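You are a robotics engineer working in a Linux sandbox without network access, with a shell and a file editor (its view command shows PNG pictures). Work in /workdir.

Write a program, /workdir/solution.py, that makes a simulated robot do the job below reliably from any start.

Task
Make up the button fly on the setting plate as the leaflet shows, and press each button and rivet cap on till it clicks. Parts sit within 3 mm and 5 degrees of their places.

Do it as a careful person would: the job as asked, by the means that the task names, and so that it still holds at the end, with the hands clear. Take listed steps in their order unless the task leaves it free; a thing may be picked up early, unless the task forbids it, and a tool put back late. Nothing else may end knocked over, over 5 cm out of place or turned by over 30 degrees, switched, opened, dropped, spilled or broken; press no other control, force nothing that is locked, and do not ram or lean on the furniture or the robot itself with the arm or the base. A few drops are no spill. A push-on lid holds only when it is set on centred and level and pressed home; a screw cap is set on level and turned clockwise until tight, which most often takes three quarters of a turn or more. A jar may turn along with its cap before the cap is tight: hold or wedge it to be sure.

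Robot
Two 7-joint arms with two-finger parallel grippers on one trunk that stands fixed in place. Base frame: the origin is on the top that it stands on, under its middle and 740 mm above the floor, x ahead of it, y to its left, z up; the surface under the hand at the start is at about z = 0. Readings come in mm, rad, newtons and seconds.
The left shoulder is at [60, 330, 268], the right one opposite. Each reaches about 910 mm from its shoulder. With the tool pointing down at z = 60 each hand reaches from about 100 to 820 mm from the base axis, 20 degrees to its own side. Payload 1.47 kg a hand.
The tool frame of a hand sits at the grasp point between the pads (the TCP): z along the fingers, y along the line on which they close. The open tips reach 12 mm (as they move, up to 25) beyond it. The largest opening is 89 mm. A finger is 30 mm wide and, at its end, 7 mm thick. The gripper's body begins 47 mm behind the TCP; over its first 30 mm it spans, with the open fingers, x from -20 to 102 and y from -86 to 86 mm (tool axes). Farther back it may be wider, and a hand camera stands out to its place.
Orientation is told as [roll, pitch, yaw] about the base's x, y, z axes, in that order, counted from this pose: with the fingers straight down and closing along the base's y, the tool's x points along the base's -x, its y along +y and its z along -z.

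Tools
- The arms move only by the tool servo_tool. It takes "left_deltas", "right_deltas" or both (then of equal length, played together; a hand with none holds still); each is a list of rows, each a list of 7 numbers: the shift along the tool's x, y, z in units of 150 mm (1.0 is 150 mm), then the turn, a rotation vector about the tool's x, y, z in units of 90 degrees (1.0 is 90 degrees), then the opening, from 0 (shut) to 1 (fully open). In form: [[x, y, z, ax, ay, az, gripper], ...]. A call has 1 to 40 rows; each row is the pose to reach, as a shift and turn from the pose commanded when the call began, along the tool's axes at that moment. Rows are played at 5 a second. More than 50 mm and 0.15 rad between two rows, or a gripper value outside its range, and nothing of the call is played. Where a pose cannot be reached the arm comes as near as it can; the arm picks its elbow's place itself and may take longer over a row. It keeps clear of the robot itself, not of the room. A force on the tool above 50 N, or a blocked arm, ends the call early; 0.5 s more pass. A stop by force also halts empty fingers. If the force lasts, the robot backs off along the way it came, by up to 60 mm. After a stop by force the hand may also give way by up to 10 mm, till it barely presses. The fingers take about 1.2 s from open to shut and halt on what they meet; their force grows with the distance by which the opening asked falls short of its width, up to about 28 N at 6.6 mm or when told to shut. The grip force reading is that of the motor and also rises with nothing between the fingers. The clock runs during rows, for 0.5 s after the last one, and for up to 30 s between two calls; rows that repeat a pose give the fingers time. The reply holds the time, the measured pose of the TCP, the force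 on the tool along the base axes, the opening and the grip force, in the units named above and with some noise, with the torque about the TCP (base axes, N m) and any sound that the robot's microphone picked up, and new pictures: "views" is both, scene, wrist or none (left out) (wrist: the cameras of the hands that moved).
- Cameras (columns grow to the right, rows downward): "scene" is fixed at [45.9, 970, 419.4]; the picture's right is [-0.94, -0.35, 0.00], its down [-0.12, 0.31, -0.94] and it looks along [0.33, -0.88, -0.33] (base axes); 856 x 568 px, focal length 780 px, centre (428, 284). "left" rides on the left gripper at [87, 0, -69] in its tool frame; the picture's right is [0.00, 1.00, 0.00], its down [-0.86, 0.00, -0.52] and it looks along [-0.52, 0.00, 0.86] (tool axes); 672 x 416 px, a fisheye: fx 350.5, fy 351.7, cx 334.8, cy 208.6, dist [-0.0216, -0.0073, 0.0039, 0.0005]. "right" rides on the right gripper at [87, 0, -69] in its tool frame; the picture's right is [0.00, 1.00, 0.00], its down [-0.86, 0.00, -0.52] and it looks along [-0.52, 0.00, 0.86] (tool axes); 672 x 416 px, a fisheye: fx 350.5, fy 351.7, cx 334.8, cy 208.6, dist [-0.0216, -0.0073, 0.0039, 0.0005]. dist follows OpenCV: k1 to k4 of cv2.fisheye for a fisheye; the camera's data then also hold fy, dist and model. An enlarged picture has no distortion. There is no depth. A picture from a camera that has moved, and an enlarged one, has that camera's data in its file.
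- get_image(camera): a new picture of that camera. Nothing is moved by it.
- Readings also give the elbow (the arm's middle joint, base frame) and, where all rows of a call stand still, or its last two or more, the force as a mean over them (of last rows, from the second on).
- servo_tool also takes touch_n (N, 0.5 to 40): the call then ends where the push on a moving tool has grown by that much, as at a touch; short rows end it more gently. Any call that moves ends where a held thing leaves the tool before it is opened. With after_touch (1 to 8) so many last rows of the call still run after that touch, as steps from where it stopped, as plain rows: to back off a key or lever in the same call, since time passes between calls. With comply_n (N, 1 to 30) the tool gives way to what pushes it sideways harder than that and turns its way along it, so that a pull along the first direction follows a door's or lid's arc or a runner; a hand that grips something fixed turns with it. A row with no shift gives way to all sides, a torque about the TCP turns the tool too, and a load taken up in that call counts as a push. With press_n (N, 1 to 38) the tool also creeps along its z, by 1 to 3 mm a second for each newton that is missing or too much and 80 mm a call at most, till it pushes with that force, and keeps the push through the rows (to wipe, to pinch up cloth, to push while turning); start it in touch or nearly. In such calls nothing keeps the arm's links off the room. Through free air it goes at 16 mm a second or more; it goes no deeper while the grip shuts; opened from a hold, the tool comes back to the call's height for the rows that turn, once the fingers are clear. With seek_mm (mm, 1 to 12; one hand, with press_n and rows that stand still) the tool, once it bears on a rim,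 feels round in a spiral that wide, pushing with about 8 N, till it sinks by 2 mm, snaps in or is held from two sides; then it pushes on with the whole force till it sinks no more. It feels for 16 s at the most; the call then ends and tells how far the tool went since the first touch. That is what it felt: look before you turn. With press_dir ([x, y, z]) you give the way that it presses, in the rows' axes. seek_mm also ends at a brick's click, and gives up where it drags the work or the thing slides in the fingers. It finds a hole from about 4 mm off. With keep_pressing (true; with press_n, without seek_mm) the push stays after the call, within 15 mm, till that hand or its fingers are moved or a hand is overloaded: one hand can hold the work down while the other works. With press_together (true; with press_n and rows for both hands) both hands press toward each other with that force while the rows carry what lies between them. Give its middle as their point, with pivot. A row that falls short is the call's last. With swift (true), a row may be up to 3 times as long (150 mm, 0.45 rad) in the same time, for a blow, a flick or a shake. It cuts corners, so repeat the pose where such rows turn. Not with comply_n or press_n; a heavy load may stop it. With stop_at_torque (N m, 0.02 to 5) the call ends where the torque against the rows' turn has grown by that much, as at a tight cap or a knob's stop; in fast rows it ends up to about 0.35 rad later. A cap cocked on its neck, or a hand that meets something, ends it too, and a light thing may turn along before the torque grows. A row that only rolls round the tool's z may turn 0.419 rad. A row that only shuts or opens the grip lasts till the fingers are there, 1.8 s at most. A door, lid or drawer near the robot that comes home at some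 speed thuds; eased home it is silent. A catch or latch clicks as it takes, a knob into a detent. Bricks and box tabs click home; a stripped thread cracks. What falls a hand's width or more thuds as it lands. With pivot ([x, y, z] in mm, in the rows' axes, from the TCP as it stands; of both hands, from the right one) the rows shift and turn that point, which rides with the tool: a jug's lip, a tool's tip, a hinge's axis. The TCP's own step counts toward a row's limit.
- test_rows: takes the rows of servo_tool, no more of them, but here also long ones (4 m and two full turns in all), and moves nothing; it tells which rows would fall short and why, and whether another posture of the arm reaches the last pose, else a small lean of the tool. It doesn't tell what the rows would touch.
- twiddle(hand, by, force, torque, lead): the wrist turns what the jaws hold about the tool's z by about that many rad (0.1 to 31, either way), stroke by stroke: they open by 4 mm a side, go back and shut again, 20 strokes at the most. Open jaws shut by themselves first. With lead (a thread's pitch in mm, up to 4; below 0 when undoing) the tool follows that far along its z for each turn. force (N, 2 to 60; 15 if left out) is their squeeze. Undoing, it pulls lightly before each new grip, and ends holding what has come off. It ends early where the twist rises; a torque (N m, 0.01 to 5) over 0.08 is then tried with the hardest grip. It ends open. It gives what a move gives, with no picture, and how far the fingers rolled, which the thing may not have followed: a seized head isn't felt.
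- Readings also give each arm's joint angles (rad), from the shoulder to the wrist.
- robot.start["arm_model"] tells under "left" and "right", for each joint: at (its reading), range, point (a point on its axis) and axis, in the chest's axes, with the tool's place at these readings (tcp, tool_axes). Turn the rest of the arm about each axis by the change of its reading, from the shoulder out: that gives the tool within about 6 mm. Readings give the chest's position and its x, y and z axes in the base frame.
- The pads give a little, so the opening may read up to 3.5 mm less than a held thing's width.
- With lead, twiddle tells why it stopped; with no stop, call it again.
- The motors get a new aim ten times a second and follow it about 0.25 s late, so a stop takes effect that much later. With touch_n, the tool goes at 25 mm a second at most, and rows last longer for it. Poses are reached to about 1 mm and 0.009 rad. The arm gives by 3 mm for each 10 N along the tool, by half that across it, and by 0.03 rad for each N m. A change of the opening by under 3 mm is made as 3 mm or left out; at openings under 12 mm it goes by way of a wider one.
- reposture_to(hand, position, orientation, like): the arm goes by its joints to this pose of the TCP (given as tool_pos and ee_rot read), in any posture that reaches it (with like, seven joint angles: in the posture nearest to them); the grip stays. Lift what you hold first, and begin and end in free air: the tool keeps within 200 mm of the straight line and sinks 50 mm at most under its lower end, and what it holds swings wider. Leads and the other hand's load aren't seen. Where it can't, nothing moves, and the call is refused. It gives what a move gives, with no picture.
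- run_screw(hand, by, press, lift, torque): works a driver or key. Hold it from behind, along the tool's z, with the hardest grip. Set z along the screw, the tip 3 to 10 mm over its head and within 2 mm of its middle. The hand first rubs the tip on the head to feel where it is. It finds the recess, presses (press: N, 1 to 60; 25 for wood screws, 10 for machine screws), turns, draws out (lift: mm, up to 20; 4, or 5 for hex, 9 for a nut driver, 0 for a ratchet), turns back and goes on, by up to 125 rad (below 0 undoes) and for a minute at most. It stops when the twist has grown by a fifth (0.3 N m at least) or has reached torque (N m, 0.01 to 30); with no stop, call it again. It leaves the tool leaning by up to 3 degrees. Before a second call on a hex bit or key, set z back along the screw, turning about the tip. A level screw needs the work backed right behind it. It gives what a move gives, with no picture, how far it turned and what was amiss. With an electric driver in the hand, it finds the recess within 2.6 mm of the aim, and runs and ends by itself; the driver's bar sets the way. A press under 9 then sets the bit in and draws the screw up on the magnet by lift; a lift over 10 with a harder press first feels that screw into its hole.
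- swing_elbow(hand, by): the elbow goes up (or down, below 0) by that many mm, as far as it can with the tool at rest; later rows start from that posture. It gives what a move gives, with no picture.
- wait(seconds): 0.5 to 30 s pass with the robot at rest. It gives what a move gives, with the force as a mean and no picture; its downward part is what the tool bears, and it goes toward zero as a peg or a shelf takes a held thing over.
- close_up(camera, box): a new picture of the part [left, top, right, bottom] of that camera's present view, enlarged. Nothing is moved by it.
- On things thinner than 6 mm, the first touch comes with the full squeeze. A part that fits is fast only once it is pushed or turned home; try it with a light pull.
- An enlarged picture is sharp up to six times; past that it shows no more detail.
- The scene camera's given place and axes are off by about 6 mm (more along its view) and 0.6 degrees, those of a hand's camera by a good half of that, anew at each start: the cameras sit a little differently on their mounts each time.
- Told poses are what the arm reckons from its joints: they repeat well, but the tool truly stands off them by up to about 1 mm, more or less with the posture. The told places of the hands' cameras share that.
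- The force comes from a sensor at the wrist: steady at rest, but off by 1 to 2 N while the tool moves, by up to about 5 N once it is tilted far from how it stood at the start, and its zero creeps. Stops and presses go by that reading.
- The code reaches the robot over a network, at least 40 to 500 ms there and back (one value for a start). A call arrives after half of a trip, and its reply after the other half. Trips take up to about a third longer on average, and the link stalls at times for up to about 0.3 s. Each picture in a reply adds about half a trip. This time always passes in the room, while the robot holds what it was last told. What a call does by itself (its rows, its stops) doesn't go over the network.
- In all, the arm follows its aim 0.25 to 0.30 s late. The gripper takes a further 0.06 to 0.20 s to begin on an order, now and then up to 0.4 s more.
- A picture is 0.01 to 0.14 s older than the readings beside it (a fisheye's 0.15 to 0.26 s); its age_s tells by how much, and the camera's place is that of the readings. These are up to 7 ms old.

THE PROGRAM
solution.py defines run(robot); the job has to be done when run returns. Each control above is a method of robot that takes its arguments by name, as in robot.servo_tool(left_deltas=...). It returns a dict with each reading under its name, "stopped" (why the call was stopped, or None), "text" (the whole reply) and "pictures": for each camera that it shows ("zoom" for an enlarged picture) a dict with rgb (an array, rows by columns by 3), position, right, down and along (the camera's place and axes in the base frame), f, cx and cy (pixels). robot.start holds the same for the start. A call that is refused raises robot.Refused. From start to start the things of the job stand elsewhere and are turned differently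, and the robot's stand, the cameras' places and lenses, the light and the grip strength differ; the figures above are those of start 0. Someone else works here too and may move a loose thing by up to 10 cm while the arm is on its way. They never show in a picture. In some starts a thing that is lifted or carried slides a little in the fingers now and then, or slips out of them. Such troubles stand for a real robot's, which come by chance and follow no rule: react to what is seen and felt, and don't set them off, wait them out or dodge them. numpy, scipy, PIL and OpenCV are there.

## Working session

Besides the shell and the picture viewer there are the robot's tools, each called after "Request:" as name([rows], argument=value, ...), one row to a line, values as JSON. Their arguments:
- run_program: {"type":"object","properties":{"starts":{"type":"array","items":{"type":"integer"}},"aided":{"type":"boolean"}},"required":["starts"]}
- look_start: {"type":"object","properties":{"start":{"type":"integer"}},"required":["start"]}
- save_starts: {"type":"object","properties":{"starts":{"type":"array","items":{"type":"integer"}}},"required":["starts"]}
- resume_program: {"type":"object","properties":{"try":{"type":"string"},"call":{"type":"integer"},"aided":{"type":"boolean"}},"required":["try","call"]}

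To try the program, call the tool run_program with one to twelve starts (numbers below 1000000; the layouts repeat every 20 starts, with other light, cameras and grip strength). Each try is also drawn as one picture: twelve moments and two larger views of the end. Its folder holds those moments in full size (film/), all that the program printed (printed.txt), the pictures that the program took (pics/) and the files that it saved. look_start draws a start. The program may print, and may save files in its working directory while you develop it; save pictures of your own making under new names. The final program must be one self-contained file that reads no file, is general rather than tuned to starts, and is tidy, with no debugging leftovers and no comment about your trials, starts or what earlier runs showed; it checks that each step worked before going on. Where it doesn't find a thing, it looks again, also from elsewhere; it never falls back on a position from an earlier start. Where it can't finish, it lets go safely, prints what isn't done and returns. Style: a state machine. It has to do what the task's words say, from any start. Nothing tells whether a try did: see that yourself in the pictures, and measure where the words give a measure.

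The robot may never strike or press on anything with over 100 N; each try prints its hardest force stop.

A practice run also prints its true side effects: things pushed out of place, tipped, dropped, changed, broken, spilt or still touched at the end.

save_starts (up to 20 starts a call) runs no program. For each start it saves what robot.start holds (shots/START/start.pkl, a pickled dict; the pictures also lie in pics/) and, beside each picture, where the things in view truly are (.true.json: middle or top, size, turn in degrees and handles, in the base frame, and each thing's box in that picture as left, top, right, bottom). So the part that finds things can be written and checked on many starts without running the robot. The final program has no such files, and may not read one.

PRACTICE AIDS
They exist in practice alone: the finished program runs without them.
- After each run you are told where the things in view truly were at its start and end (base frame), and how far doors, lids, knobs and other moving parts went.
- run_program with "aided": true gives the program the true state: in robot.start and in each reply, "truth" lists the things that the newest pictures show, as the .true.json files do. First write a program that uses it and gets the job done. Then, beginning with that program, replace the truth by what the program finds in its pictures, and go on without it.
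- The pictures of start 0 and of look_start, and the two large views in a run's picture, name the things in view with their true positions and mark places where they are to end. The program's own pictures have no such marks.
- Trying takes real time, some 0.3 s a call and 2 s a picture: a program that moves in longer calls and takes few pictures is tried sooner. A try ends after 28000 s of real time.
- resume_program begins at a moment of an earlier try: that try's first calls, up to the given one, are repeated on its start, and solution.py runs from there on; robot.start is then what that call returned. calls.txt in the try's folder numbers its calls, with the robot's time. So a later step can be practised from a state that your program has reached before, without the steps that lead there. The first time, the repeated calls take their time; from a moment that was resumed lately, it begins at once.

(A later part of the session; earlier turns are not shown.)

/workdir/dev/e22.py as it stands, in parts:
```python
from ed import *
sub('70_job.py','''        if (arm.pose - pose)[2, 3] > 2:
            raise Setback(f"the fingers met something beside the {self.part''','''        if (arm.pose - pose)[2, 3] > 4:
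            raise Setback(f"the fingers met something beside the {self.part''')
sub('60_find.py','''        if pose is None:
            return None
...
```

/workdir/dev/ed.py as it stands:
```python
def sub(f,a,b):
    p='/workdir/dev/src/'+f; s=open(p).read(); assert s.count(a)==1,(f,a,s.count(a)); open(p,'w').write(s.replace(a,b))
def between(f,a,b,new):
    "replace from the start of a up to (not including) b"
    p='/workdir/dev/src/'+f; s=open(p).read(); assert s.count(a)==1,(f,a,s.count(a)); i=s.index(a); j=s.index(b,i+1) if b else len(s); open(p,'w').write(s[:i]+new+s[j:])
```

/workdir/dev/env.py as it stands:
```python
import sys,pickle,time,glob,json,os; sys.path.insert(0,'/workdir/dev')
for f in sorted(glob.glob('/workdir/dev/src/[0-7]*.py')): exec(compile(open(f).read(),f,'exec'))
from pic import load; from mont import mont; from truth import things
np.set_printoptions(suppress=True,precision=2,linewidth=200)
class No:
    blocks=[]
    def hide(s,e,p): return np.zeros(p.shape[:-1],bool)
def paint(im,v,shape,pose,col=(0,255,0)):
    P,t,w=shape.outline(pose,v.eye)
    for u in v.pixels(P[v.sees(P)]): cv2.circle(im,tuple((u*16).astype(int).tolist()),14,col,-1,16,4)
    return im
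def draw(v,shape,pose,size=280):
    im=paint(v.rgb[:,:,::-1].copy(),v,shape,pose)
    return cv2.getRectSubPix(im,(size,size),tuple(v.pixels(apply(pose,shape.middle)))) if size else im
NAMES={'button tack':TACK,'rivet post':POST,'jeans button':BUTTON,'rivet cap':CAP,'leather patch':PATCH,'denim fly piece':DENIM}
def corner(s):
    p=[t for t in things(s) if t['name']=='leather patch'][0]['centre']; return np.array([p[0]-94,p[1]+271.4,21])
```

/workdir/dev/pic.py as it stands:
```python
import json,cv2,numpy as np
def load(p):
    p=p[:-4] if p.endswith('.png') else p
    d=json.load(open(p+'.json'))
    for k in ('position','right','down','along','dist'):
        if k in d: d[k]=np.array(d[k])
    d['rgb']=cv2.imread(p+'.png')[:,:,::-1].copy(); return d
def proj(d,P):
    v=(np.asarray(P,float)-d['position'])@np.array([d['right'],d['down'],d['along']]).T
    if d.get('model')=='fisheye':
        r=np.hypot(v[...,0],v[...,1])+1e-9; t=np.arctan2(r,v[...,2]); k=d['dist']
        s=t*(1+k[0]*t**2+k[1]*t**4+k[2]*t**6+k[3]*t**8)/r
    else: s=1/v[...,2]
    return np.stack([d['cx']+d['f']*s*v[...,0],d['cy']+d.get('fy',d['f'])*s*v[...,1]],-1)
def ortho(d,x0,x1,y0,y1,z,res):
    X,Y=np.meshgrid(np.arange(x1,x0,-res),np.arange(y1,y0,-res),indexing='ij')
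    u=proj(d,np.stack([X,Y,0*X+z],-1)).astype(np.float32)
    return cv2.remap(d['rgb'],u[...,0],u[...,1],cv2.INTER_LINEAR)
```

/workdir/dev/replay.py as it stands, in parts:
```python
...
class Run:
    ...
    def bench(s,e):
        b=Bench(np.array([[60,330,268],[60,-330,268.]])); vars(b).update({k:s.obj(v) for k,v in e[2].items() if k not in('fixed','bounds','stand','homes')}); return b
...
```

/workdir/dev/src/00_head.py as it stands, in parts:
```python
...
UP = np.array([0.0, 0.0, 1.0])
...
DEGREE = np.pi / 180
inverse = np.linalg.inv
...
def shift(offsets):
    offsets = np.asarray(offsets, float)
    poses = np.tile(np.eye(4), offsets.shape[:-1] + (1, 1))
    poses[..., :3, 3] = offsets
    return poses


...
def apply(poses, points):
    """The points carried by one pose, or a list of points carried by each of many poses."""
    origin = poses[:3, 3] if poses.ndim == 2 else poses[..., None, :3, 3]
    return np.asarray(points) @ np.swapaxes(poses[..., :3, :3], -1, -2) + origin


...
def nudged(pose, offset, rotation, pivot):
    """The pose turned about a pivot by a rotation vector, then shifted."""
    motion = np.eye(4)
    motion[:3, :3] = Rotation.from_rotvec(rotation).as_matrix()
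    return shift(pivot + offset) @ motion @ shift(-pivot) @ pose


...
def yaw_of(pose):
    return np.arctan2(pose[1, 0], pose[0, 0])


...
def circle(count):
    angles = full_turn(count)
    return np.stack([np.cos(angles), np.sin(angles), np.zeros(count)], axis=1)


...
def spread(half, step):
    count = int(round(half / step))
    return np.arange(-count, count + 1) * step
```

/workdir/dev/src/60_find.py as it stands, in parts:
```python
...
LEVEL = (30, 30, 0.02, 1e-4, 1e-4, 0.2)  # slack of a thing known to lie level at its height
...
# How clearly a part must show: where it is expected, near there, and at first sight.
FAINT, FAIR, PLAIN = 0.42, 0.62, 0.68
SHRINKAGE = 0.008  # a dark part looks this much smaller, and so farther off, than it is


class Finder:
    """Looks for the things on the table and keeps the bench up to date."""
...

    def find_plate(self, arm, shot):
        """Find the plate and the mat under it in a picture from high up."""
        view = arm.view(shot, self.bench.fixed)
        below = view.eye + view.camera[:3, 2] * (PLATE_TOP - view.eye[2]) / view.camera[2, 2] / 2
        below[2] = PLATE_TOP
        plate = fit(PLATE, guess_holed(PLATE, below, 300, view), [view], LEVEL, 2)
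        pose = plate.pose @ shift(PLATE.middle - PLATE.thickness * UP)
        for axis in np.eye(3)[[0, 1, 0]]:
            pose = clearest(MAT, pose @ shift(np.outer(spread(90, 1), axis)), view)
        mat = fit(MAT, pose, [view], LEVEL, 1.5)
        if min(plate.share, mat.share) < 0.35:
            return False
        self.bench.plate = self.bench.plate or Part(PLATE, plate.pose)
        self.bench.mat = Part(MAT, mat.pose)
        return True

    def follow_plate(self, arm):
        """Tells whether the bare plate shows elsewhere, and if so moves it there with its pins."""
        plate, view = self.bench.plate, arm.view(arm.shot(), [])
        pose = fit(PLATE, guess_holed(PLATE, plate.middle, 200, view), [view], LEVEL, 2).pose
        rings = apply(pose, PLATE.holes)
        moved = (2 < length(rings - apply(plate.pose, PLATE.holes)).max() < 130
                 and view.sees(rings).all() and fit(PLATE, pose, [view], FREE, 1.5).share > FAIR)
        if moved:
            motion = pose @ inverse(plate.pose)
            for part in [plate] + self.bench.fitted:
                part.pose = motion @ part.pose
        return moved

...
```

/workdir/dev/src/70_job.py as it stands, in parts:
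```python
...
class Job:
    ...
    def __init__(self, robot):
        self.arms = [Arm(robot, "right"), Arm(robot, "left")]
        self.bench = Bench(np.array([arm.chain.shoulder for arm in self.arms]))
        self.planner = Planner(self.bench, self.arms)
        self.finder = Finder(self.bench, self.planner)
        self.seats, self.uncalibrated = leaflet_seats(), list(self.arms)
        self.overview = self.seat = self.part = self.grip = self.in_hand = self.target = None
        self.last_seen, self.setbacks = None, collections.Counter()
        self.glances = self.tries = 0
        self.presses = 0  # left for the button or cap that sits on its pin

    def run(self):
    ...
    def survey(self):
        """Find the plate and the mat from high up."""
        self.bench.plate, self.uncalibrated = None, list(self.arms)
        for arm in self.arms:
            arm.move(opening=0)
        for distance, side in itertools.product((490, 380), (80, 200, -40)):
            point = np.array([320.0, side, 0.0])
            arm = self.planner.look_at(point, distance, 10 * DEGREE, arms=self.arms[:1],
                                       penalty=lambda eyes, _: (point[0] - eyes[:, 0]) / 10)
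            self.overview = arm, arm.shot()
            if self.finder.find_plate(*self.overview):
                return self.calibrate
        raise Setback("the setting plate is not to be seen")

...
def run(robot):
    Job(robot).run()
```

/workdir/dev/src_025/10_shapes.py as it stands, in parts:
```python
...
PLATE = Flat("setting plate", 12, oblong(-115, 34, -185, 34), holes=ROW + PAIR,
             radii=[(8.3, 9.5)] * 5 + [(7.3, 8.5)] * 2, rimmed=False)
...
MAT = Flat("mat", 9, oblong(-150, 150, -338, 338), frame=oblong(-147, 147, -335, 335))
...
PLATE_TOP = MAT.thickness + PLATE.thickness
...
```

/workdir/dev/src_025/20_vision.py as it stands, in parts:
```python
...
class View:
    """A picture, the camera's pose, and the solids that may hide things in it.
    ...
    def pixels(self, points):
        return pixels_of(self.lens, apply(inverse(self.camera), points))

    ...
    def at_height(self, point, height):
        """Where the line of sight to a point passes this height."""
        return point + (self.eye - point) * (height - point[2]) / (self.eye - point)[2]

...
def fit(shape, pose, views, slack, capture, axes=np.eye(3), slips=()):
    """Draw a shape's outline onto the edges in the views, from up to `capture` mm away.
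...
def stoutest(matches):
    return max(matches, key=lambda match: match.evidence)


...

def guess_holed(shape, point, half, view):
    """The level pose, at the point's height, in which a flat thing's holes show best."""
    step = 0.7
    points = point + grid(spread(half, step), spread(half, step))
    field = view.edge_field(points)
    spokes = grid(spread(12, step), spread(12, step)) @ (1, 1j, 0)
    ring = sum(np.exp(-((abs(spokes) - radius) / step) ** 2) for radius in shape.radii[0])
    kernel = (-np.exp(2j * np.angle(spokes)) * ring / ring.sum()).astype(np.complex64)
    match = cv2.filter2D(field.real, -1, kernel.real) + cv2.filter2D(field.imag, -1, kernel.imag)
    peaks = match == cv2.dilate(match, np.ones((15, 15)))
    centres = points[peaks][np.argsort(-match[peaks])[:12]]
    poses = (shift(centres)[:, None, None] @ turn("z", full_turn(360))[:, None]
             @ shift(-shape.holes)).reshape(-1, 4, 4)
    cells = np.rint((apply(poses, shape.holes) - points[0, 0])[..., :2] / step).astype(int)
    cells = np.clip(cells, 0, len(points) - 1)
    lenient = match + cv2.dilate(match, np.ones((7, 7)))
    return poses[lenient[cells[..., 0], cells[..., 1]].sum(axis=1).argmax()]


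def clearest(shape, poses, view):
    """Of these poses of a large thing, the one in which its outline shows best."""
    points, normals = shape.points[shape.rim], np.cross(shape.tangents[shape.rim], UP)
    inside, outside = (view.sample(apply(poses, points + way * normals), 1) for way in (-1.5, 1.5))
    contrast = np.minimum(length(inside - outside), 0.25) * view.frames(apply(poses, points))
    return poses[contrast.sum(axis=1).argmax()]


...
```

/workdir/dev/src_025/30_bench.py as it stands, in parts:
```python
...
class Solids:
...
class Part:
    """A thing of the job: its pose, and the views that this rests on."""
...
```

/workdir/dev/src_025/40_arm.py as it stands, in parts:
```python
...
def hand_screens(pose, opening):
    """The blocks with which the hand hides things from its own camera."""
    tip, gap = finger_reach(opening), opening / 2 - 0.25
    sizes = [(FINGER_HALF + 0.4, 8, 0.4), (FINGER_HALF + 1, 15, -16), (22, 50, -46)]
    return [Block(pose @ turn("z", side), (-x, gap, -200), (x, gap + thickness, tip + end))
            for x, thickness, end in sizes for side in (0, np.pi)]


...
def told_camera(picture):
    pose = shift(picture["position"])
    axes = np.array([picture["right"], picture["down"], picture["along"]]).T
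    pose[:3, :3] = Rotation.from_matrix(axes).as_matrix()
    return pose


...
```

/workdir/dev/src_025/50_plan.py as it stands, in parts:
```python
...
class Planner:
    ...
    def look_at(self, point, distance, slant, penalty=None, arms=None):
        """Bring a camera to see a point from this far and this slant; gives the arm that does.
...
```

View /workdir/runs/025_start120/pics/008_right.png

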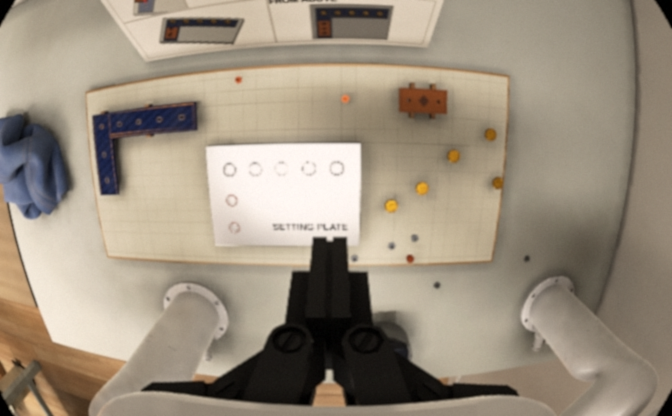

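```bash
cd /workdir/dev; nproc; cat > t_ov.py <<'EOF'
exec(open('/workdir/dev/env.py').read())
import multiprocessing as mp
cv2.setNumThreads(1)
LOOSE=(30,30,10,0.01,0.01,0.2)
def old(view):
    below = view.eye + view.camera[:3, 2] * (PLATE_TOP - view.eye[2]) / view.camera[2, 2] / 2
    below[2] = PLATE_TOP
    g=guess_holed(PLATE, below, 300, view); plate = fit(PLATE, g, [view], LEVEL, 2)
    p2=fit(PLATE, g, [view], LOOSE, 2)
    pose = plate.pose @ shift(PLATE.middle - PLATE.thickness * UP)
    ms=[]
    for d in (0,-6,6,-12,12):
        p=shift(view.at_height(pose[:3,3],pose[2,3]+d)-pose[:3,3])@pose
        for axis in np.eye(3)[[0, 1, 0]]:
            p = clearest(MAT, p @ shift(np.outer(spread(90, 1), axis)), view)
        if d==0: m0=fit(MAT, p, [view], LEVEL, 1.5)
        ms.append(fit(MAT,p,[view],LOOSE,3))
    return plate,p2,m0,ms
def one(run):
    fs=sorted(glob.glob(run+'/pics/*right.png'))
    if len(fs)<2: return None
    d=load(fs[1]); 
    if d['position'][2]<400: return None
    out=[]
    rng=np.random.default_rng(int(run.split('start')[1]))
    for k in range(3):
        cam=told_camera(d)
        if k: cam=nudged(cam,cam[:3,:3]@(rng.normal(size=3)*(2.5,2.5,4)),rng.normal(size=3)*0.004,cam[:3,3])
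        mount=shift((87,0,-69)); mount[:3,:3]=np.array([[0,1,0],[-.8563,0,-.5165],[-.5165,0,.8563]]).T
        tool=told_camera(d)@inverse(mount)
        view=View(d,cam,Solids(hand_screens(tool,0)))
        plate,p2,m0,ms=old(view); m=stoutest(ms)
        mid=view.at_height(m.middle,9)
        out.append('%s k%d plate %.2f %.2f z%5.1f | mat %.2f -> %.2f z%5.1f rel %s %s'%(run[-12:],k,plate.share,p2.share,p2.pose[2,3],m0.share,m.share,m.pose[2,3],apply(inverse(plate.pose),mid)[:2].round(),np.array([x.share for x in ms])))
    return out
runs={}
for r in sorted(glob.glob('/workdir/runs/0[12]*_start*')): 
    if int(r.split('/')[-1][:3])>=12: runs[r.split('start')[1]]=r
with mp.Pool(4) as p:
    for o in p.imap(one,list(runs.values())):
        if o: print('\n'.join(o),flush=True)
EOF
time python t_ov.py > o1.txt; wc -l o1.txt; sort -k4 -n o1.txt | head -12; echo; sed 's/.*| mat //' o1.txt | awk '{print $1}' | sort -n | head -20 | tr '\n' ' '; echo; sed 's/.*| mat //' o1.txt | awk '{print $3}' | sort -n | head -20 | tr '\n' ' '; grep start120 o1.txt; grep art120 o1.txt
```

```text
2
285 o1.txt
/014_start54 k2 plate 0.07 0.08 z 19.6 | mat 0.06 -> 0.05 z 20.0 rel [-17. -27.] [0.06 0.07 0.06 0.08 0.05]
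025_start121 k2 plate 0.14 0.14 z 17.6 | mat 0.18 -> 0.28 z -2.8 rel [-46. -36.] [0.22 0.27 0.23 0.28 0.26]
/014_start60 k0 plate 0.16 0.18 z 14.7 | mat 0.14 -> 0.23 z -1.0 rel [  8. -73.] [0.22 0.21 0.23 0.15 0.21]
021_start103 k0 plate 0.16 0.16 z 14.9 | mat 0.33 -> 0.34 z  2.3 rel [-105.   -2.] [0.34 0.25 0.26 0.34 0.27]
021_start103 k1 plate 0.16 0.16 z 13.3 | mat 0.24 -> 0.35 z  0.9 rel [-104.   -2.] [0.24 0.24 0.26 0.35 0.28]
/014_start46 k0 plate 0.17 0.23 z  0.9 | mat 0.06 -> 0.07 z -2.0 rel [ -68. -161.] [0.06 0.06 0.06 0.07 0.06]
/014_start46 k2 plate 0.17 0.23 z  0.5 | mat 0.06 -> 0.06 z 19.7 rel [ -39. -159.] [0.06 0.05 0.06 0.06 0.06]
/014_start60 k2 plate 0.17 0.18 z 16.4 | mat 0.15 -> 0.25 z -0.6 rel [  8. -74.] [0.24 0.21 0.25 0.22 0.24]
/014_start46 k1 plate 0.18 0.23 z  2.3 | mat 0.06 -> 0.06 z 20.3 rel [ -40. -161.] [0.06 0.06 0.06 0.06 0.06]
/017_start80 k0 plate 0.18 0.19 z 15.5 | mat 0.18 -> 0.26 z -6.9 rel [  7. -78.] [0.23 0.25 0.19 0.26 0.17]
/020_start32 k0 plate 0.19 0.20 z 24.2 | mat 0.10 -> 0.12 z 21.4 rel [-32.  -4.] [0.11 0.1  0.12 0.11 0.12]
025_start115 k0 plate 0.19 0.19 z 21.7 | mat 0.43 -> 0.45 z 10.1 rel [83.  0.] [0.45 0.44 0.4  0.44 0.28]

0.04 0.04 0.05 0.05 0.05 0.06 0.06 0.06 0.06 0.06 0.06 0.07 0.07 0.07 0.08 0.08 0.08 0.09 0.09 0.09 
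0.05 0.05 0.05 0.05 0.05 0.06 0.06 0.06 0.07 0.07 0.07 0.07 0.08 0.08 0.08 0.09 0.09 0.09 0.09 0.10 025_start120 k0 plate 0.35 0.38 z 13.6 | mat 0.29 -> 0.51 z -5.2 rel [ -6. -71.] [0.33 0.42 0.34 0.51 0.35]
025_start120 k1 plate 0.36 0.37 z 13.7 | mat 0.30 -> 0.51 z -4.2 rel [ -7. -71.] [0.33 0.44 0.35 0.51 0.37]
025_start120 k2 plate 0.37 0.38 z 18.0 | mat 0.33 -> 0.52 z -1.6 rel [ -6. -71.] [0.41 0.48 0.34 0.52 0.35]
025_start120 k0 plate 0.35 0.38 z 13.6 | mat 0.29 -> 0.51 z -5.2 rel [ -6. -71.] [0.33 0.42 0.34 0.51 0.35]
025_start120 k1 plate 0.36 0.37 z 13.7 | mat 0.30 -> 0.51 z -4.2 rel [ -7. -71.] [0.33 0.44 0.35 0.51 0.37]
025_start120 k2 plate 0.37 0.38 z 18.0 | mat 0.33 -> 0.52 z -1.6 rel [ -6. -71.] [0.41 0.48 0.34 0.52 0.35]
real	4m52.316s
user	9m16.296s
sys	0m8.658s
```

```bash
cd /workdir/dev; grep " k0 " o1.txt | cut -c1-85 | sort -k4 -n
```

```text
/014_start60 k0 plate 0.16 0.18 z 14.7 | mat 0.14 -> 0.23 z -1.0 rel [  8. -73.] [0.2
021_start103 k0 plate 0.16 0.16 z 14.9 | mat 0.33 -> 0.34 z  2.3 rel [-105.   -2.] [0
/014_start46 k0 plate 0.17 0.23 z  0.9 | mat 0.06 -> 0.07 z -2.0 rel [ -68. -161.] [0
/017_start80 k0 plate 0.18 0.19 z 15.5 | mat 0.18 -> 0.26 z -6.9 rel [  7. -78.] [0.2
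/020_start32 k0 plate 0.19 0.20 z 24.2 | mat 0.10 -> 0.12 z 21.4 rel [-32.  -4.] [0.1
025_start115 k0 plate 0.19 0.19 z 21.7 | mat 0.43 -> 0.45 z 10.1 rel [83.  0.] [0.45 
/020_start84 k0 plate 0.21 0.21 z 17.7 | mat 0.37 -> 0.43 z  3.7 rel [ 82. -76.] [0.4
/015_start61 k0 plate 0.22 0.25 z 28.1 | mat 0.08 -> 0.08 z  1.9 rel [-163.  -51.] [0
s/023_start7 k0 plate 0.23 0.23 z 18.5 | mat 0.06 -> 0.05 z 21.7 rel [-218.  -29.] [0
/020_start17 k0 plate 0.25 0.25 z 20.9 | mat 0.08 -> 0.09 z 12.7 rel [ -4. -81.] [0.0
021_start101 k0 plate 0.26 0.26 z 21.4 | mat 0.07 -> 0.06 z 15.1 rel [-221. -150.] [0
021_start108 k0 plate 0.26 0.26 z 20.5 | mat 0.29 -> 0.39 z  8.0 rel [ -81. -169.] [0
025_start121 k0 plate 0.26 0.27 z 22.1 | mat 0.04 -> 0.08 z 22.3 rel [-148. -167.] [0
/014_start54 k0 plate 0.34 0.34 z 19.9 | mat 0.44 -> 0.58 z  7.2 rel [ -3. -71.] [0.5
025_start119 k0 plate 0.34 0.35 z 23.8 | mat 0.46 -> 0.50 z 10.1 rel [ -2. -71.] [0.5
/016_start82 k0 plate 0.35 0.35 z 22.4 | mat 0.48 -> 0.53 z  4.2 rel [ -6. -74.] [0.5
/016_start83 k0 plate 0.35 0.36 z 18.0 | mat 0.44 -> 0.57 z  4.7 rel [ -5. -69.] [0.5
025_start120 k0 plate 0.35 0.38 z 13.6 | mat 0.29 -> 0.51 z -5.2 rel [ -6. -71.] [0.3
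021_start105 k0 plate 0.37 0.37 z 19.9 | mat 0.47 -> 0.53 z 11.1 rel [ -3. -73.] [0.5
/017_start96 k0 plate 0.38 0.39 z 24.2 | mat 0.49 -> 0.60 z 12.5 rel [ -7. -71.] [0.6
/016_start87 k0 plate 0.39 0.40 z 24.5 | mat 0.48 -> 0.58 z  3.5 rel [ -6. -72.] [0.5
/016_start89 k0 plate 0.39 0.39 z 23.6 | mat 0.51 -> 0.56 z  9.9 rel [ -3. -71.] [0.5
021_start102 k0 plate 0.39 0.39 z 23.4 | mat 0.54 -> 0.62 z  3.9 rel [ -6. -72.] [0.6
s/024_start9 k0 plate 0.39 0.39 z 18.2 | mat 0.48 -> 0.63 z  5.7 rel [ -3. -70.] [0.6
021_start107 k0 plate 0.41 0.42 z 16.8 | mat 0.48 -> 0.57 z  4.1 rel [ -3. -71.] [0.5
/012_start59 k0 plate 0.42 0.43 z 23.7 | mat 0.54 -> 0.55 z  9.1 rel [ -2. -71.] [0.5
/014_start48 k0 plate 0.42 0.42 z 22.5 | mat 0.52 -> 0.59 z 12.0 rel [ -3. -68.] [0.5
/015_start42 k0 plate 0.42 0.42 z 22.7 | mat 0.57 -> 0.63 z  8.4 rel [ -3. -72.] [0.6
/020_start20 k0 plate 0.42 0.42 z 18.8 | mat 0.43 -> 0.58 z  4.1 rel [ -3. -71.] [0.5
017_start100 k0 plate 0.42 0.42 z 21.6 | mat 0.38 -> 0.56 z  2.0 rel [ -6. -72.] [0.4
s/024_start0 k0 plate 0.42 0.43 z 16.9 | mat 0.59 -> 0.65 z  4.7 rel [ -4. -71.] [0.6
s/024_start5 k0 plate 0.42 0.42 z 22.9 | mat 0.54 -> 0.61 z  4.9 rel [ -3. -71.] [0.6
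/012_start40 k0 plate 0.43 0.45 z 27.0 | mat 0.48 -> 0.54 z 15.2 rel [ -3. -73.] [0.4
/017_start93 k0 plate 0.43 0.43 z 21.2 | mat 0.47 -> 0.57 z  5.0 rel [ -7. -71.] [0.5
/017_start94 k0 plate 0.43 0.43 z 16.5 | mat 0.44 -> 0.56 z  7.0 rel [ -7. -71.] [0.5
025_start113 k0 plate 0.43 0.42 z 26.3 | mat 0.53 -> 0.62 z  6.8 rel [ -5. -72.] [0.6
s/024_start1 k0 plate 0.43 0.43 z 22.6 | mat 0.46 -> 0.61 z  9.2 rel [ -3. -70.] [0.6
/015_start64 k0 plate 0.44 0.44 z 25.5 | mat 0.49 -> 0.62 z  5.9 rel [ -5. -72.] [0.6
/015_start79 k0 plate 0.44 0.43 z 27.7 | mat 0.57 -> 0.63 z 10.7 rel [ -4. -73.] [0.6
021_start106 k0 plate 0.44 0.43 z 24.1 | mat 0.57 -> 0.57 z  9.0 rel [ -4. -73.] [0.5
021_start109 k0 plate 0.44 0.45 z 27.6 | mat 0.49 -> 0.67 z 14.3 rel [ -4. -69.] [0.6
025_start117 k0 plate 0.44 0.46 z 25.4 | mat 0.49 -> 0.57 z  5.4 rel [ -6. -72.] [0.5
025_start126 k0 plate 0.44 0.44 z 21.4 | mat 0.62 -> 0.65 z  8.5 rel [ -4. -71.] [0.6
s/023_start2 k0 plate 0.44 0.45 z 16.3 | mat 0.55 -> 0.63 z  5.2 rel [ -3. -71.] [0.6
/012_start28 k0 plate 0.45 0.45 z 19.4 | mat 0.43 -> 0.56 z  6.5 rel [ -3. -69.] [0.5
025_start118 k0 plate 0.45 0.46 z 25.8 | mat 0.54 -> 0.64 z  6.6 rel [ -5. -72.] [0.6
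s/024_start3 k0 plate 0.45 0.45 z 20.3 | mat 0.53 -> 0.62 z  6.1 rel [ -7. -70.] [0.6
/014_start49 k0 plate 0.46 0.47 z 23.8 | mat 0.57 -> 0.67 z  6.3 rel [ -4. -69.] [0.6
/016_start81 k0 plate 0.46 0.46 z 22.9 | mat 0.53 -> 0.68 z 14.0 rel [ -7. -69.] [0.6
/017_start98 k0 plate 0.46 0.47 z 21.9 | mat 0.50 -> 0.65 z  7.9 rel [ -4. -70.] [0.6
/020_start12 k0 plate 0.46 0.47 z 23.0 | mat 0.59 -> 0.65 z 11.3 rel [ -3. -70.] [0.6
021_start112 k0 plate 0.46 0.48 z 27.1 | mat 0.57 -> 0.58 z 10.1 rel [ -6. -72.] [0.5
/012_start25 k0 plate 0.47 0.47 z 23.1 | mat 0.57 -> 0.70 z 14.7 rel [ -3. -70.] [0.6
/014_start47 k0 plate 0.47 0.47 z 19.5 | mat 0.57 -> 0.62 z  4.4 rel [ -4. -70.] [0.5
/014_start50 k0 plate 0.47 0.47 z 25.9 | mat 0.62 -> 0.68 z 11.5 rel [ -4. -69.] [0.6
/015_start63 k0 plate 0.47 0.50 z 15.0 | mat 0.37 -> 0.50 z  1.9 rel [ -6. -67.] [0.4
/012_start29 k0 plate 0.48 0.48 z 21.4 | mat 0.57 -> 0.72 z  7.5 rel [ -3. -68.] [0.7
/012_start36 k0 plate 0.48 0.49 z 23.1 | mat 0.48 -> 0.60 z  6.6 rel [ -7. -70.] [0.6
/012_start43 k0 plate 0.48 0.49 z 17.4 | mat 0.48 -> 0.52 z  6.2 rel [ -7. -70.] [0.5
/014_start45 k0 plate 0.48 0.48 z 23.5 | mat 0.58 -> 0.68 z  5.4 rel [ -5. -70.] [0.6
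/016_start88 k0 plate 0.48 0.49 z 17.8 | mat 0.56 -> 0.65 z  5.1 rel [ -7. -68.] [0.6
/012_start41 k0 plate 0.49 0.49 z 16.1 | mat 0.52 -> 0.61 z  3.4 rel [ -7. -71.] [0.5
/015_start75 k0 plate 0.49 0.50 z 22.8 | mat 0.60 -> 0.62 z 10.4 rel [ -7. -71.] [0.6
/017_start86 k0 plate 0.49 0.49 z 24.9 | mat 0.52 -> 0.58 z  8.3 rel [ -3. -70.] [0.5
025_start123 k0 plate 0.49 0.50 z 26.9 | mat 0.45 -> 0.65 z 14.4 rel [ -3. -70.] [0.6
s/023_start6 k0 plate 0.49 0.48 z 23.5 | mat 0.55 -> 0.64 z  8.6 rel [ -3. -71.] [0.6
/012_start26 k0 plate 0.50 0.51 z 24.3 | mat 0.52 -> 0.60 z  8.4 rel [ -3. -71.] [0.6
/016_start85 k0 plate 0.50 0.50 z 17.5 | mat 0.45 -> 0.52 z  4.3 rel [ -7. -70.] [0.5
/024_start15 k0 plate 0.50 0.51 z 18.5 | mat 0.56 -> 0.64 z  4.8 rel [ -3. -71.] [0.6
/015_start70 k0 plate 0.51 0.51 z 21.9 | mat 0.48 -> 0.54 z  9.3 rel [ -5. -73.] [0.5
/015_start74 k0 plate 0.52 0.53 z 22.8 | mat 0.61 -> 0.62 z 10.6 rel [ -5. -69.] [0.6
/017_start95 k0 plate 0.52 0.52 z 22.3 | mat 0.45 -> 0.59 z 13.4 rel [ -3. -71.] [0.5
/017_start97 k0 plate 0.52 0.51 z 18.8 | mat 0.36 -> 0.64 z -1.1 rel [ -6. -71.] [0.4
/020_start23 k0 plate 0.52 0.52 z 19.6 | mat 0.54 -> 0.56 z  8.2 rel [ -5. -72.] [0.5
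/020_start37 k0 plate 0.52 0.52 z 19.4 | mat 0.44 -> 0.52 z  7.0 rel [ -5. -74.] [0.5
/023_start10 k0 plate 0.52 0.53 z 25.8 | mat 0.50 -> 0.58 z  6.3 rel [ -7. -72.] [0.5
/012_start35 k0 plate 0.53 0.53 z 19.7 | mat 0.41 -> 0.45 z -3.5 rel [ -2. -77.] [0.4
/016_start90 k0 plate 0.53 0.53 z 22.6 | mat 0.49 -> 0.59 z  4.1 rel [ -7. -72.] [0.5
/024_start13 k0 plate 0.53 0.54 z 23.3 | mat 0.56 -> 0.67 z  7.5 rel [ -3. -70.] [0.6
021_start111 k0 plate 0.53 0.53 z 22.0 | mat 0.51 -> 0.53 z  8.6 rel [ -4. -73.] [0.5
/017_start99 k0 plate 0.54 0.55 z 20.5 | mat 0.38 -> 0.58 z  1.0 rel [ -6. -71.] [0.5
025_start116 k0 plate 0.54 0.54 z 17.5 | mat 0.47 -> 0.59 z  5.2 rel [ -5. -69.] [0.5
/015_start67 k0 plate 0.55 0.55 z 20.1 | mat 0.59 -> 0.66 z  7.9 rel [ -4. -70.] [0.6
/015_start71 k0 plate 0.55 0.56 z 20.0 | mat 0.56 -> 0.65 z  7.1 rel [ -3. -71.] [0.6
/024_start18 k0 plate 0.55 0.57 z 14.8 | mat 0.47 -> 0.64 z  1.6 rel [ -5. -72.] [0.5
s/020_start8 k0 plate 0.55 0.55 z 14.2 | mat 0.43 -> 0.58 z  1.6 rel [ -5. -69.] [0.5
025_start129 k0 plate 0.59 0.61 z 15.5 | mat 0.43 -> 0.66 z  0.8 rel [ -4. -71.] [0.6
/016_start91 k0 plate 0.60 0.60 z 20.9 | mat 0.58 -> 0.62 z 11.1 rel [ -5. -71.] [0.6
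021_start110 k0 plate 0.61 0.62 z 19.4 | mat 0.60 -> 0.67 z  7.1 rel [ -5. -72.] [0.6
025_start114 k0 plate 0.61 0.61 z 22.9 | mat 0.60 -> 0.69 z  5.9 rel [ -7. -69.] [0.6
/019_start21 k0 plate 0.62 0.62 z 21.1 | mat 0.51 -> 0.61 z  3.2 rel [ -6. -68.] [0.6
/012_start31 k0 plate 0.64 0.64 z 21.1 | mat 0.63 -> 0.65 z 10.7 rel [ -5. -71.] [0.6
/012_start58 k0 plate 0.64 0.63 z 21.1 | mat 0.64 -> 0.68 z 11.0 rel [ -5. -72.] [0.6
021_start104 k0 plate 0.65 0.66 z 22.5 | mat 0.57 -> 0.60 z  9.1 rel [ -5. -72.] [0.6
/014_start53 k0 plate 0.66 0.67 z 24.1 | mat 0.55 -> 0.63 z  6.8 rel [ -4. -72.] [0.6
```

```bash
cd /workdir/dev; cat > t_ov2.py <<'EOF'
exec(open('/workdir/dev/env.py').read())
import multiprocessing as mp
cv2.setNumThreads(1)
src=open('src/20_vision.py').read()
a=src.index('def guess_holed'); b=src.index('def clearest')
exec(src[a:b].replace('guess_holed','guess40').replace('[:12]','[:50]'))
ims=[]
for run in '014_start60 021_start103 014_start46 017_start80 020_start32 025_start115 020_start84 015_start61 023_start7 020_start17 021_start101 021_start108 025_start121 014_start54 025_start119 025_start120'.split():
    fs=sorted(glob.glob('/workdir/runs/'+run+'/pics/*right.png'))
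    d=load(fs[1]); cam=told_camera(d)
    mount=shift((87,0,-69)); mount[:3,:3]=np.array([[0,1,0],[-.8563,0,-.5165],[-.5165,0,.8563]]).T
    view=View(d,cam,Solids(hand_screens(cam@inverse(mount),0)))
    below = view.eye + view.camera[:3, 2] * (PLATE_TOP - view.eye[2]) / view.camera[2, 2] / 2
    below[2] = PLATE_TOP
    t=time.time()
    p=fit(PLATE, guess40(PLATE, below, 300, view), [view], LEVEL, 2)
    print(run,view.eye.round(),p.pose[:3,3].round(),'%.0f %.2f %.1fs'%(yaw_of(p.pose)/DEGREE,p.share,time.time()-t))
    im=d['rgb'][:,:,::-1].copy()
    for u in view.pixels(apply(p.pose,PLATE.holes)): cv2.circle(im,tuple(u.round().astype(int).tolist()),1,(0,0,255),-1)
    ims.append(im[60:300,150:490])
cv2.imwrite('m1.png',np.vstack([np.hstack(ims[k:k+4]) for k in range(0,16,4)]))
EOF
python t_ov2.py
```

```text
014_start60 [404.  81. 483.] [137. -27.  21.] 86 0.16 0.6s
021_start103 [407.  79. 483.] [ 420. -218.   21.] -4 0.16 0.5s
014_start46 [405.  77. 483.] [ 383. -147.   21.] -160 0.17 0.5s
017_start80 [404.  82. 483.] [138. -30.  21.] 85 0.18 0.5s
020_start32 [405.  78. 482.] [304. -78.  21.] 95 0.21 0.5s
025_start115 [403.  78. 482.] [439. 209.  21.] -180 0.19 0.5s
020_start84 [406.  82. 482.] [442. 254.  21.] 180 0.21 0.5s
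015_start61 [404.  81. 482.] [255.  53.  21.] 28 0.22 0.5s
023_start7 [407.  82. 483.] [439. -93.  21.] -44 0.23 0.5s
020_start17 [403.  80. 482.] [416. -14.  21.] 108 0.25 0.5s
021_start101 [404.  77. 482.] [260.  56.  21.] 27 0.26 0.5s
021_start108 [403.  79. 482.] [397. 352.  21.] -0 0.26 0.5s
025_start121 [407.  81. 484.] [261.  54.  21.] 27 0.26 0.5s
014_start54 [402.  78. 482.] [ 393. -377.   21.] -179 0.12 0.5s
025_start119 [404.  78. 482.] [313. 231.  21.] -0 0.34 0.5s
025_start120 [402.  80. 482.] [319. 229.  21.] -0 0.35 0.5s
```

View /workdir/dev/m1.png

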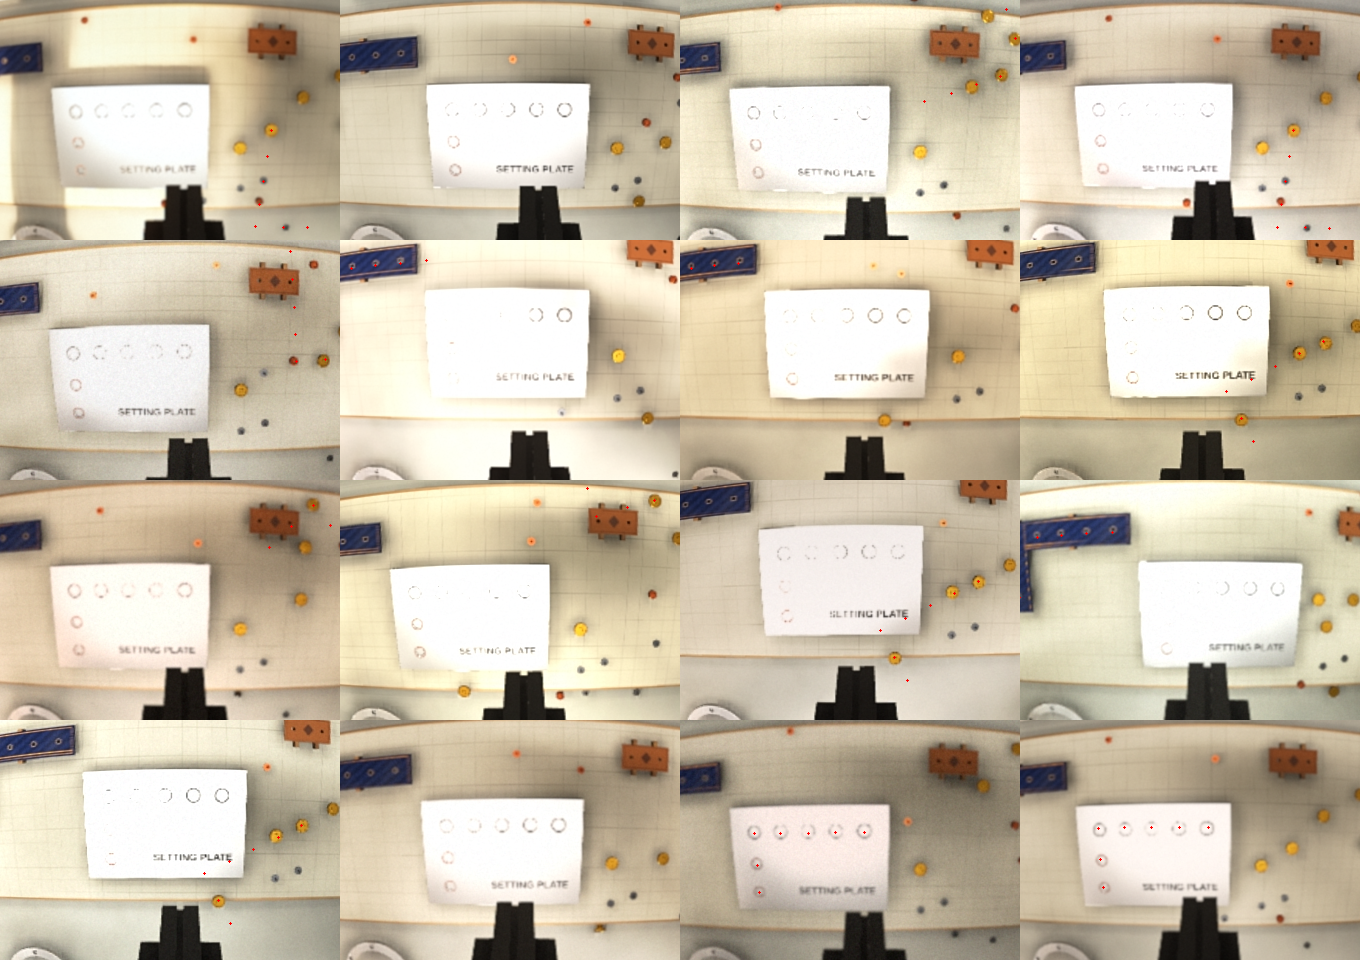

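```bash
cd /workdir/dev; cat ed.py; cat > e23.py <<'EOF'
from ed import *
between('60_find.py','    def find_plate(self, arm, shot):','    def follow_plate(self, arm):','''    def find_plate(self, arm, shot):
        """Tells whether the plate shows on its mat in a picture from high up, and notes both."""
        view = arm.view(shot, self.bench.fixed)
        below = view.eye + view.camera[:3, 2] * (PLATE_TOP - view.eye[2]) / view.camera[2, 2] / 2
        below[2] = PLATE_TOP
        match = fit(PLATE, guess_holed(PLATE, below, 300, view), [view], LEVEL, 2)
        shows = match.share > DISTANT and self.find_mat(arm, shot, match.pose)
        self.bench.plate = Part(PLATE, match.pose) if shows else None
        return shows

    def find_mat(self, arm, shot, plate):
        """Tells whether the mat shows round the plate's pose, and notes it. A camera that is not
        yet calibrated may show it too high or too low."""
        view, matches = arm.view(shot, self.bench.fixed), []
        for rise in spread(20, 4):
            pose = plate @ shift(PLATE.middle + (rise - PLATE.thickness) * UP)
            for axis in np.eye(3)[[0, 1, 0]]:
                pose = clearest(MAT, pose @ shift(np.outer(spread(90, 1), axis)), view)
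            matches.append(fit(MAT, pose, [view], LEVEL, 1.5))
        match = stoutest(matches)
        if match.share > DISTANT:
            pose = shift(view.at_height(match.middle, MAT.thickness) - match.middle) @ match.pose
            self.bench.mat = Part(MAT, fit(MAT, pose, [view], LEVEL, 1.5).pose)
        return match.share > DISTANT

''')
sub('60_find.py','''FAINT, FAIR, PLAIN = 0.42, 0.62, 0.68
''','''FAINT, FAIR, PLAIN = 0.42, 0.62, 0.68
DISTANT = 0.35  # the same for the plate and the mat, seen from high up
''')
sub('70_job.py','''        for distance, side in itertools.product((490, 380), (80, 200, -40)):
            point = np.array([320.0, side, 0.0])
            arm = self.planner.look_at(point, distance, 10 * DEGREE, arms=self.arms[:1],
''','''        for slant, distance, side in itertools.islice(self.outlooks, 6):
            point = np.array([320.0, side, 0.0])
            arm = self.planner.look_at(point, distance, slant * DEGREE, arms=self.arms[:1],
''')
sub('70_job.py','''        self.finder.find_plate(*self.overview)
        self.uncal''','''        self.finder.find_mat(*self.overview, plate.pose)
        self.uncal''')
sub('70_job.py','''        self.overview = self.seat''','''        self.outlooks = itertools.cycle(itertools.product((10, 24, 17), (490, 380), (80, 200, -40)))
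        self.overview = self.seat''')
EOF
python e23.py; grep -n "def follow_plate" src/60_find.py; awk 'length>100' src/[0-7]*.py
cat > t_ov3.py <<'EOF'
exec(open('/workdir/dev/env.py').read())
cv2.setNumThreads(1)
class A:
    def view(s,shot,scr): return shot
class B: fixed=[]
for run in sorted(glob.glob('/workdir/runs/02[034]_start*'))+['/workdir/runs/025_start120']:
    fs=sorted(glob.glob(run+'/pics/*right.png'))
    d=load(fs[1]); cam=told_camera(d)
    mount=shift((87,0,-69)); mount[:3,:3]=np.array([[0,1,0],[-.8563,0,-.5165],[-.5165,0,.8563]]).T
    tool=cam@inverse(mount)
    if os.path.exists(run+'/log.txt'):
        l=[l for l in open(run+'/log.txt') if ' BA ' in l][0]; e=np.array(l.split('[')[1].split(']')[0].split(),float)
        cam=tool@nudged(mount,e[:3],e[3:6]/200,mount[:3,3])
    view=View(d,cam,Solids(hand_screens(tool,0)))
    f=Finder(B(),None); t=time.time(); ok=f.find_plate(A(),view); t=time.time()-t
    if not ok: print(run,'no'); continue
    plate=f.bench.plate
    pose = plate.pose @ shift(PLATE.middle - PLATE.thickness * UP)
    for axis in np.eye(3)[[0, 1, 0]]:
        pose = clearest(MAT, pose @ shift(np.outer(spread(90, 1), axis)), view)
    mat = fit(MAT, pose, [view], LEVEL, 1.5)
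    print(run[-12:],'old',apply(inverse(plate.pose),mat.middle),'%.2f %.2f'%(mat.share,yaw_of(mat.pose)/DEGREE),'new',apply(inverse(plate.pose),f.bench.mat.middle),'%.2f %.1fs'%(yaw_of(f.bench.mat.pose)/DEGREE,t))
EOF
python t_ov3.py
```

```text
def sub(f,a,b):
    p='/workdir/dev/src/'+f; s=open(p).read(); assert s.count(a)==1,(f,a,s.count(a)); open(p,'w').write(s.replace(a,b))
def between(f,a,b,new):
    "replace from the start of a up to (not including) b"
    p='/workdir/dev/src/'+f; s=open(p).read(); assert s.count(a)==1,(f,a,s.count(a)); i=s.index(a); j=s.index(b,i+1) if b else len(s); open(p,'w').write(s[:i]+new+s[j:])
64:    def follow_plate(self, arm):
s/020_start0 old [ -3.78 -70.68 -12.  ] 0.60 -0.25 new [ -3.28 -71.56 -12.  ] -0.16 3.5s
s/020_start1 old [ -5.9 -69.1 -12. ] 0.45 -0.00 new [ -3.12 -69.15 -12.01] 0.00 3.7s
/020_start12 old [ -3.41 -68.61 -12.  ] 0.64 0.03 new [ -3.38 -68.71 -12.  ] 0.03 3.7s
/workdir/runs/020_start17 no
/020_start20 old [ -5.34 -71.72 -12.  ] 0.44 -0.01 new [ -2.89 -72.97 -12.  ] -0.02 3.2s
/020_start23 old [ -3.49 -69.85 -12.  ] 0.53 -0.20 new [ -3.63 -70.32 -12.  ] -0.05 3.5s
s/020_start3 old [ -3.22 -68.82 -12.  ] 0.61 -0.25 new [ -3.21 -68.84 -12.  ] -0.25 3.6s
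/workdir/runs/020_start32 no
/020_start37 old [ -5.52 -72.18 -12.  ] 0.44 0.09 new [ -4.53 -73.65 -12.01] -0.00 3.3s
s/020_start5 old [ -8.01 -70.01 -12.  ] 0.53 0.22 new [ -6.7  -70.48 -12.01] -0.03 3.5s
s/020_start8 old [ -3.06 -68.69 -12.  ] 0.57 0.20 new [ -2.97 -69.11 -12.  ] 0.22 3.4s
/workdir/runs/020_start84 no
s/023_start0 old [ -6.27 -71.52 -12.  ] 0.57 -0.02 new [ -5.52 -72.66 -12.  ] -0.22 3.3s
s/023_start1 old [ -5.64 -69.24 -12.  ] 0.45 0.12 new [ -2.95 -70.3  -12.01] 0.13 3.5s
/023_start10 old [ -6.9  -71.63 -12.01] 0.51 0.11 new [ -6.25 -72.07 -12.01] -0.05 3.6s
/023_start18 old [ -4.99 -68.18 -12.  ] 0.58 -0.18 new [ -4.83 -68.39 -12.  ] -0.06 3.6s
s/023_start2 old [ -3.45 -70.38 -12.  ] 0.59 -0.07 new [ -3.07 -71.32 -12.  ] -0.00 3.3s
s/023_start6 old [ -3.4  -70.28 -12.  ] 0.59 0.12 new [ -2.9  -71.27 -12.01] 0.08 3.6s
/workdir/runs/023_start7 no
s/023_start9 old [ -5.45 -67.69 -12.  ] 0.59 -0.09 new [ -5.49 -67.94 -12.  ] -0.01 3.4s
s/024_start0 old [ -3.99 -70.63 -12.  ] 0.59 -0.23 new [ -3.24 -71.48 -12.  ] -0.08 3.4s
s/024_start1 old [ -5.9  -69.22 -12.  ] 0.46 -0.00 new [ -3.16 -69.24 -12.  ] -0.00 3.5s
/024_start13 old [ -3.87 -69.69 -12.  ] 0.56 0.20 new [ -2.94 -70.94 -12.01] 0.23 3.7s
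/024_start15 old [ -5.17 -69.24 -12.  ] 0.50 0.11 new [ -3.01 -69.8  -12.01] 0.04 3.7s
/024_start18 old [ -4.85 -72.1  -12.01] 0.62 -0.05 new [ -4.58 -72.27 -12.01] -0.07 3.5s
s/024_start3 old [ -6.95 -70.09 -12.  ] 0.60 -0.16 new [ -6.86 -70.13 -12.  ] -0.17 3.3s
s/024_start5 old [ -3.06 -69.81 -12.01] 0.58 0.03 new [ -2.82 -69.97 -12.01] 0.11 3.6s
s/024_start9 old [ -5.26 -69.12 -12.  ] 0.47 -0.05 new [ -2.57 -69.06 -12.  ] -0.06 3.4s
025_start120 old [-13.29 -62.1  -12.  ] 0.29 0.16 new [ -7.8  -75.69 -12.  ] -0.16 3.2s
```

```bash
cd /workdir; dev/build.sh 90_debug.py
```

```text
2252 /workdir/solution.py
```

Request:
run_program(starts=[120], aided=true)

```text
start 120: the program ran to its end; ended at 831 s after 456 calls; force stops 0; side effects: none; picture: runs/026_start120/film.png
truly, at the start (base frame, mm): button tack middle [195.0, -5.0, 15.0], turned -90.0 degrees; button tack middle [207.0, -40.0, 15.0], turned -90.0 degrees; button tack middle [175.0, 51.0, 15.0], turned 143.0 degrees; button tack middle [160.0, -254.0, 6.0], turned -168.0 degrees; button tack middle [118.0, -88.0, 6.0], turned -116.0 degrees; rivet post middle [442.0, 215.0, 16.0], turned -3.0 degrees; rivet post middle [410.0, 66.0, 16.0], turned 9.0 degrees; denim fly piece middle [350.0, 373.0, 25.0], turned -90.0 degrees; leather patch middle [410.0, -40.0, 23.0], turned 0.0 degrees; jeans button middle [260.0, 0.0, 14.0], turned -90.0 degrees; jeans button middle [296.0, -165.0, 14.0], turned -21.0 degrees; jeans button middle [286.0, -44.0, 14.0], turned -25.0 degrees; jeans button middle [368.0, -146.0, 14.0], turned -168.0 degrees; jeans button middle [334.0, -89.0, 14.0], turned -128.0 degrees; rivet cap middle [172.0, 108.0, 13.0], turned 133.0 degrees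; rivet cap middle [174.0, -35.0, 13.0], turned 4.0 degrees
truly, at the end (base frame, mm): button tack middle [315.0, 78.0, 25.0], turned -176.0 degrees; button tack middle [315.0, 154.0, 25.0], turned -106.0 degrees; rivet post middle [228.0, 230.0, 26.0], turned 35.0 degrees; rivet post middle [270.0, 230.0, 26.0], turned 26.0 degrees; denim fly piece middle [269.0, 153.0, 23.0], turned -91.0 degrees; leather patch middle [249.0, 230.0, 26.0], turned -91.0 degrees; jeans button middle [315.0, 230.0, 30.0], turned -150.0 degrees; jeans button middle [315.0, 78.0, 30.0], turned 49.0 degrees; jeans button middle [315.0, 154.0, 30.0], turned 34.0 degrees; jeans button middle [315.0, 116.0, 30.0], turned -98.0 degrees; jeans button middle [315.0, 192.0, 30.0], turned -49.0 degrees; rivet cap middle [270.0, 230.0, 32.0], turned 144.0 degrees; rivet cap middle [228.0, 230.0, 32.0], turned -57.0 degrees; small blue jeans middle [349.0, 684.0, 30.0], its own corners (two of the hem, then the upper outer ends) [[342.0, 695.0, 2.0], [266.0, 687.0, 6.0], [246.0, 630.0, 16.0], [343.0, 743.0, 61.0]], the middle of its top edge [352.0, 671.0, 37.0], 22% lying open
approach: the tack is no longer where it was
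pick: stopped in row 6 (left hand): the held thing left the tool; the commanded pose is now the measured one
pick: the left hand fell short
The button fly is made up.
clock 831 real 1441 views 119
```

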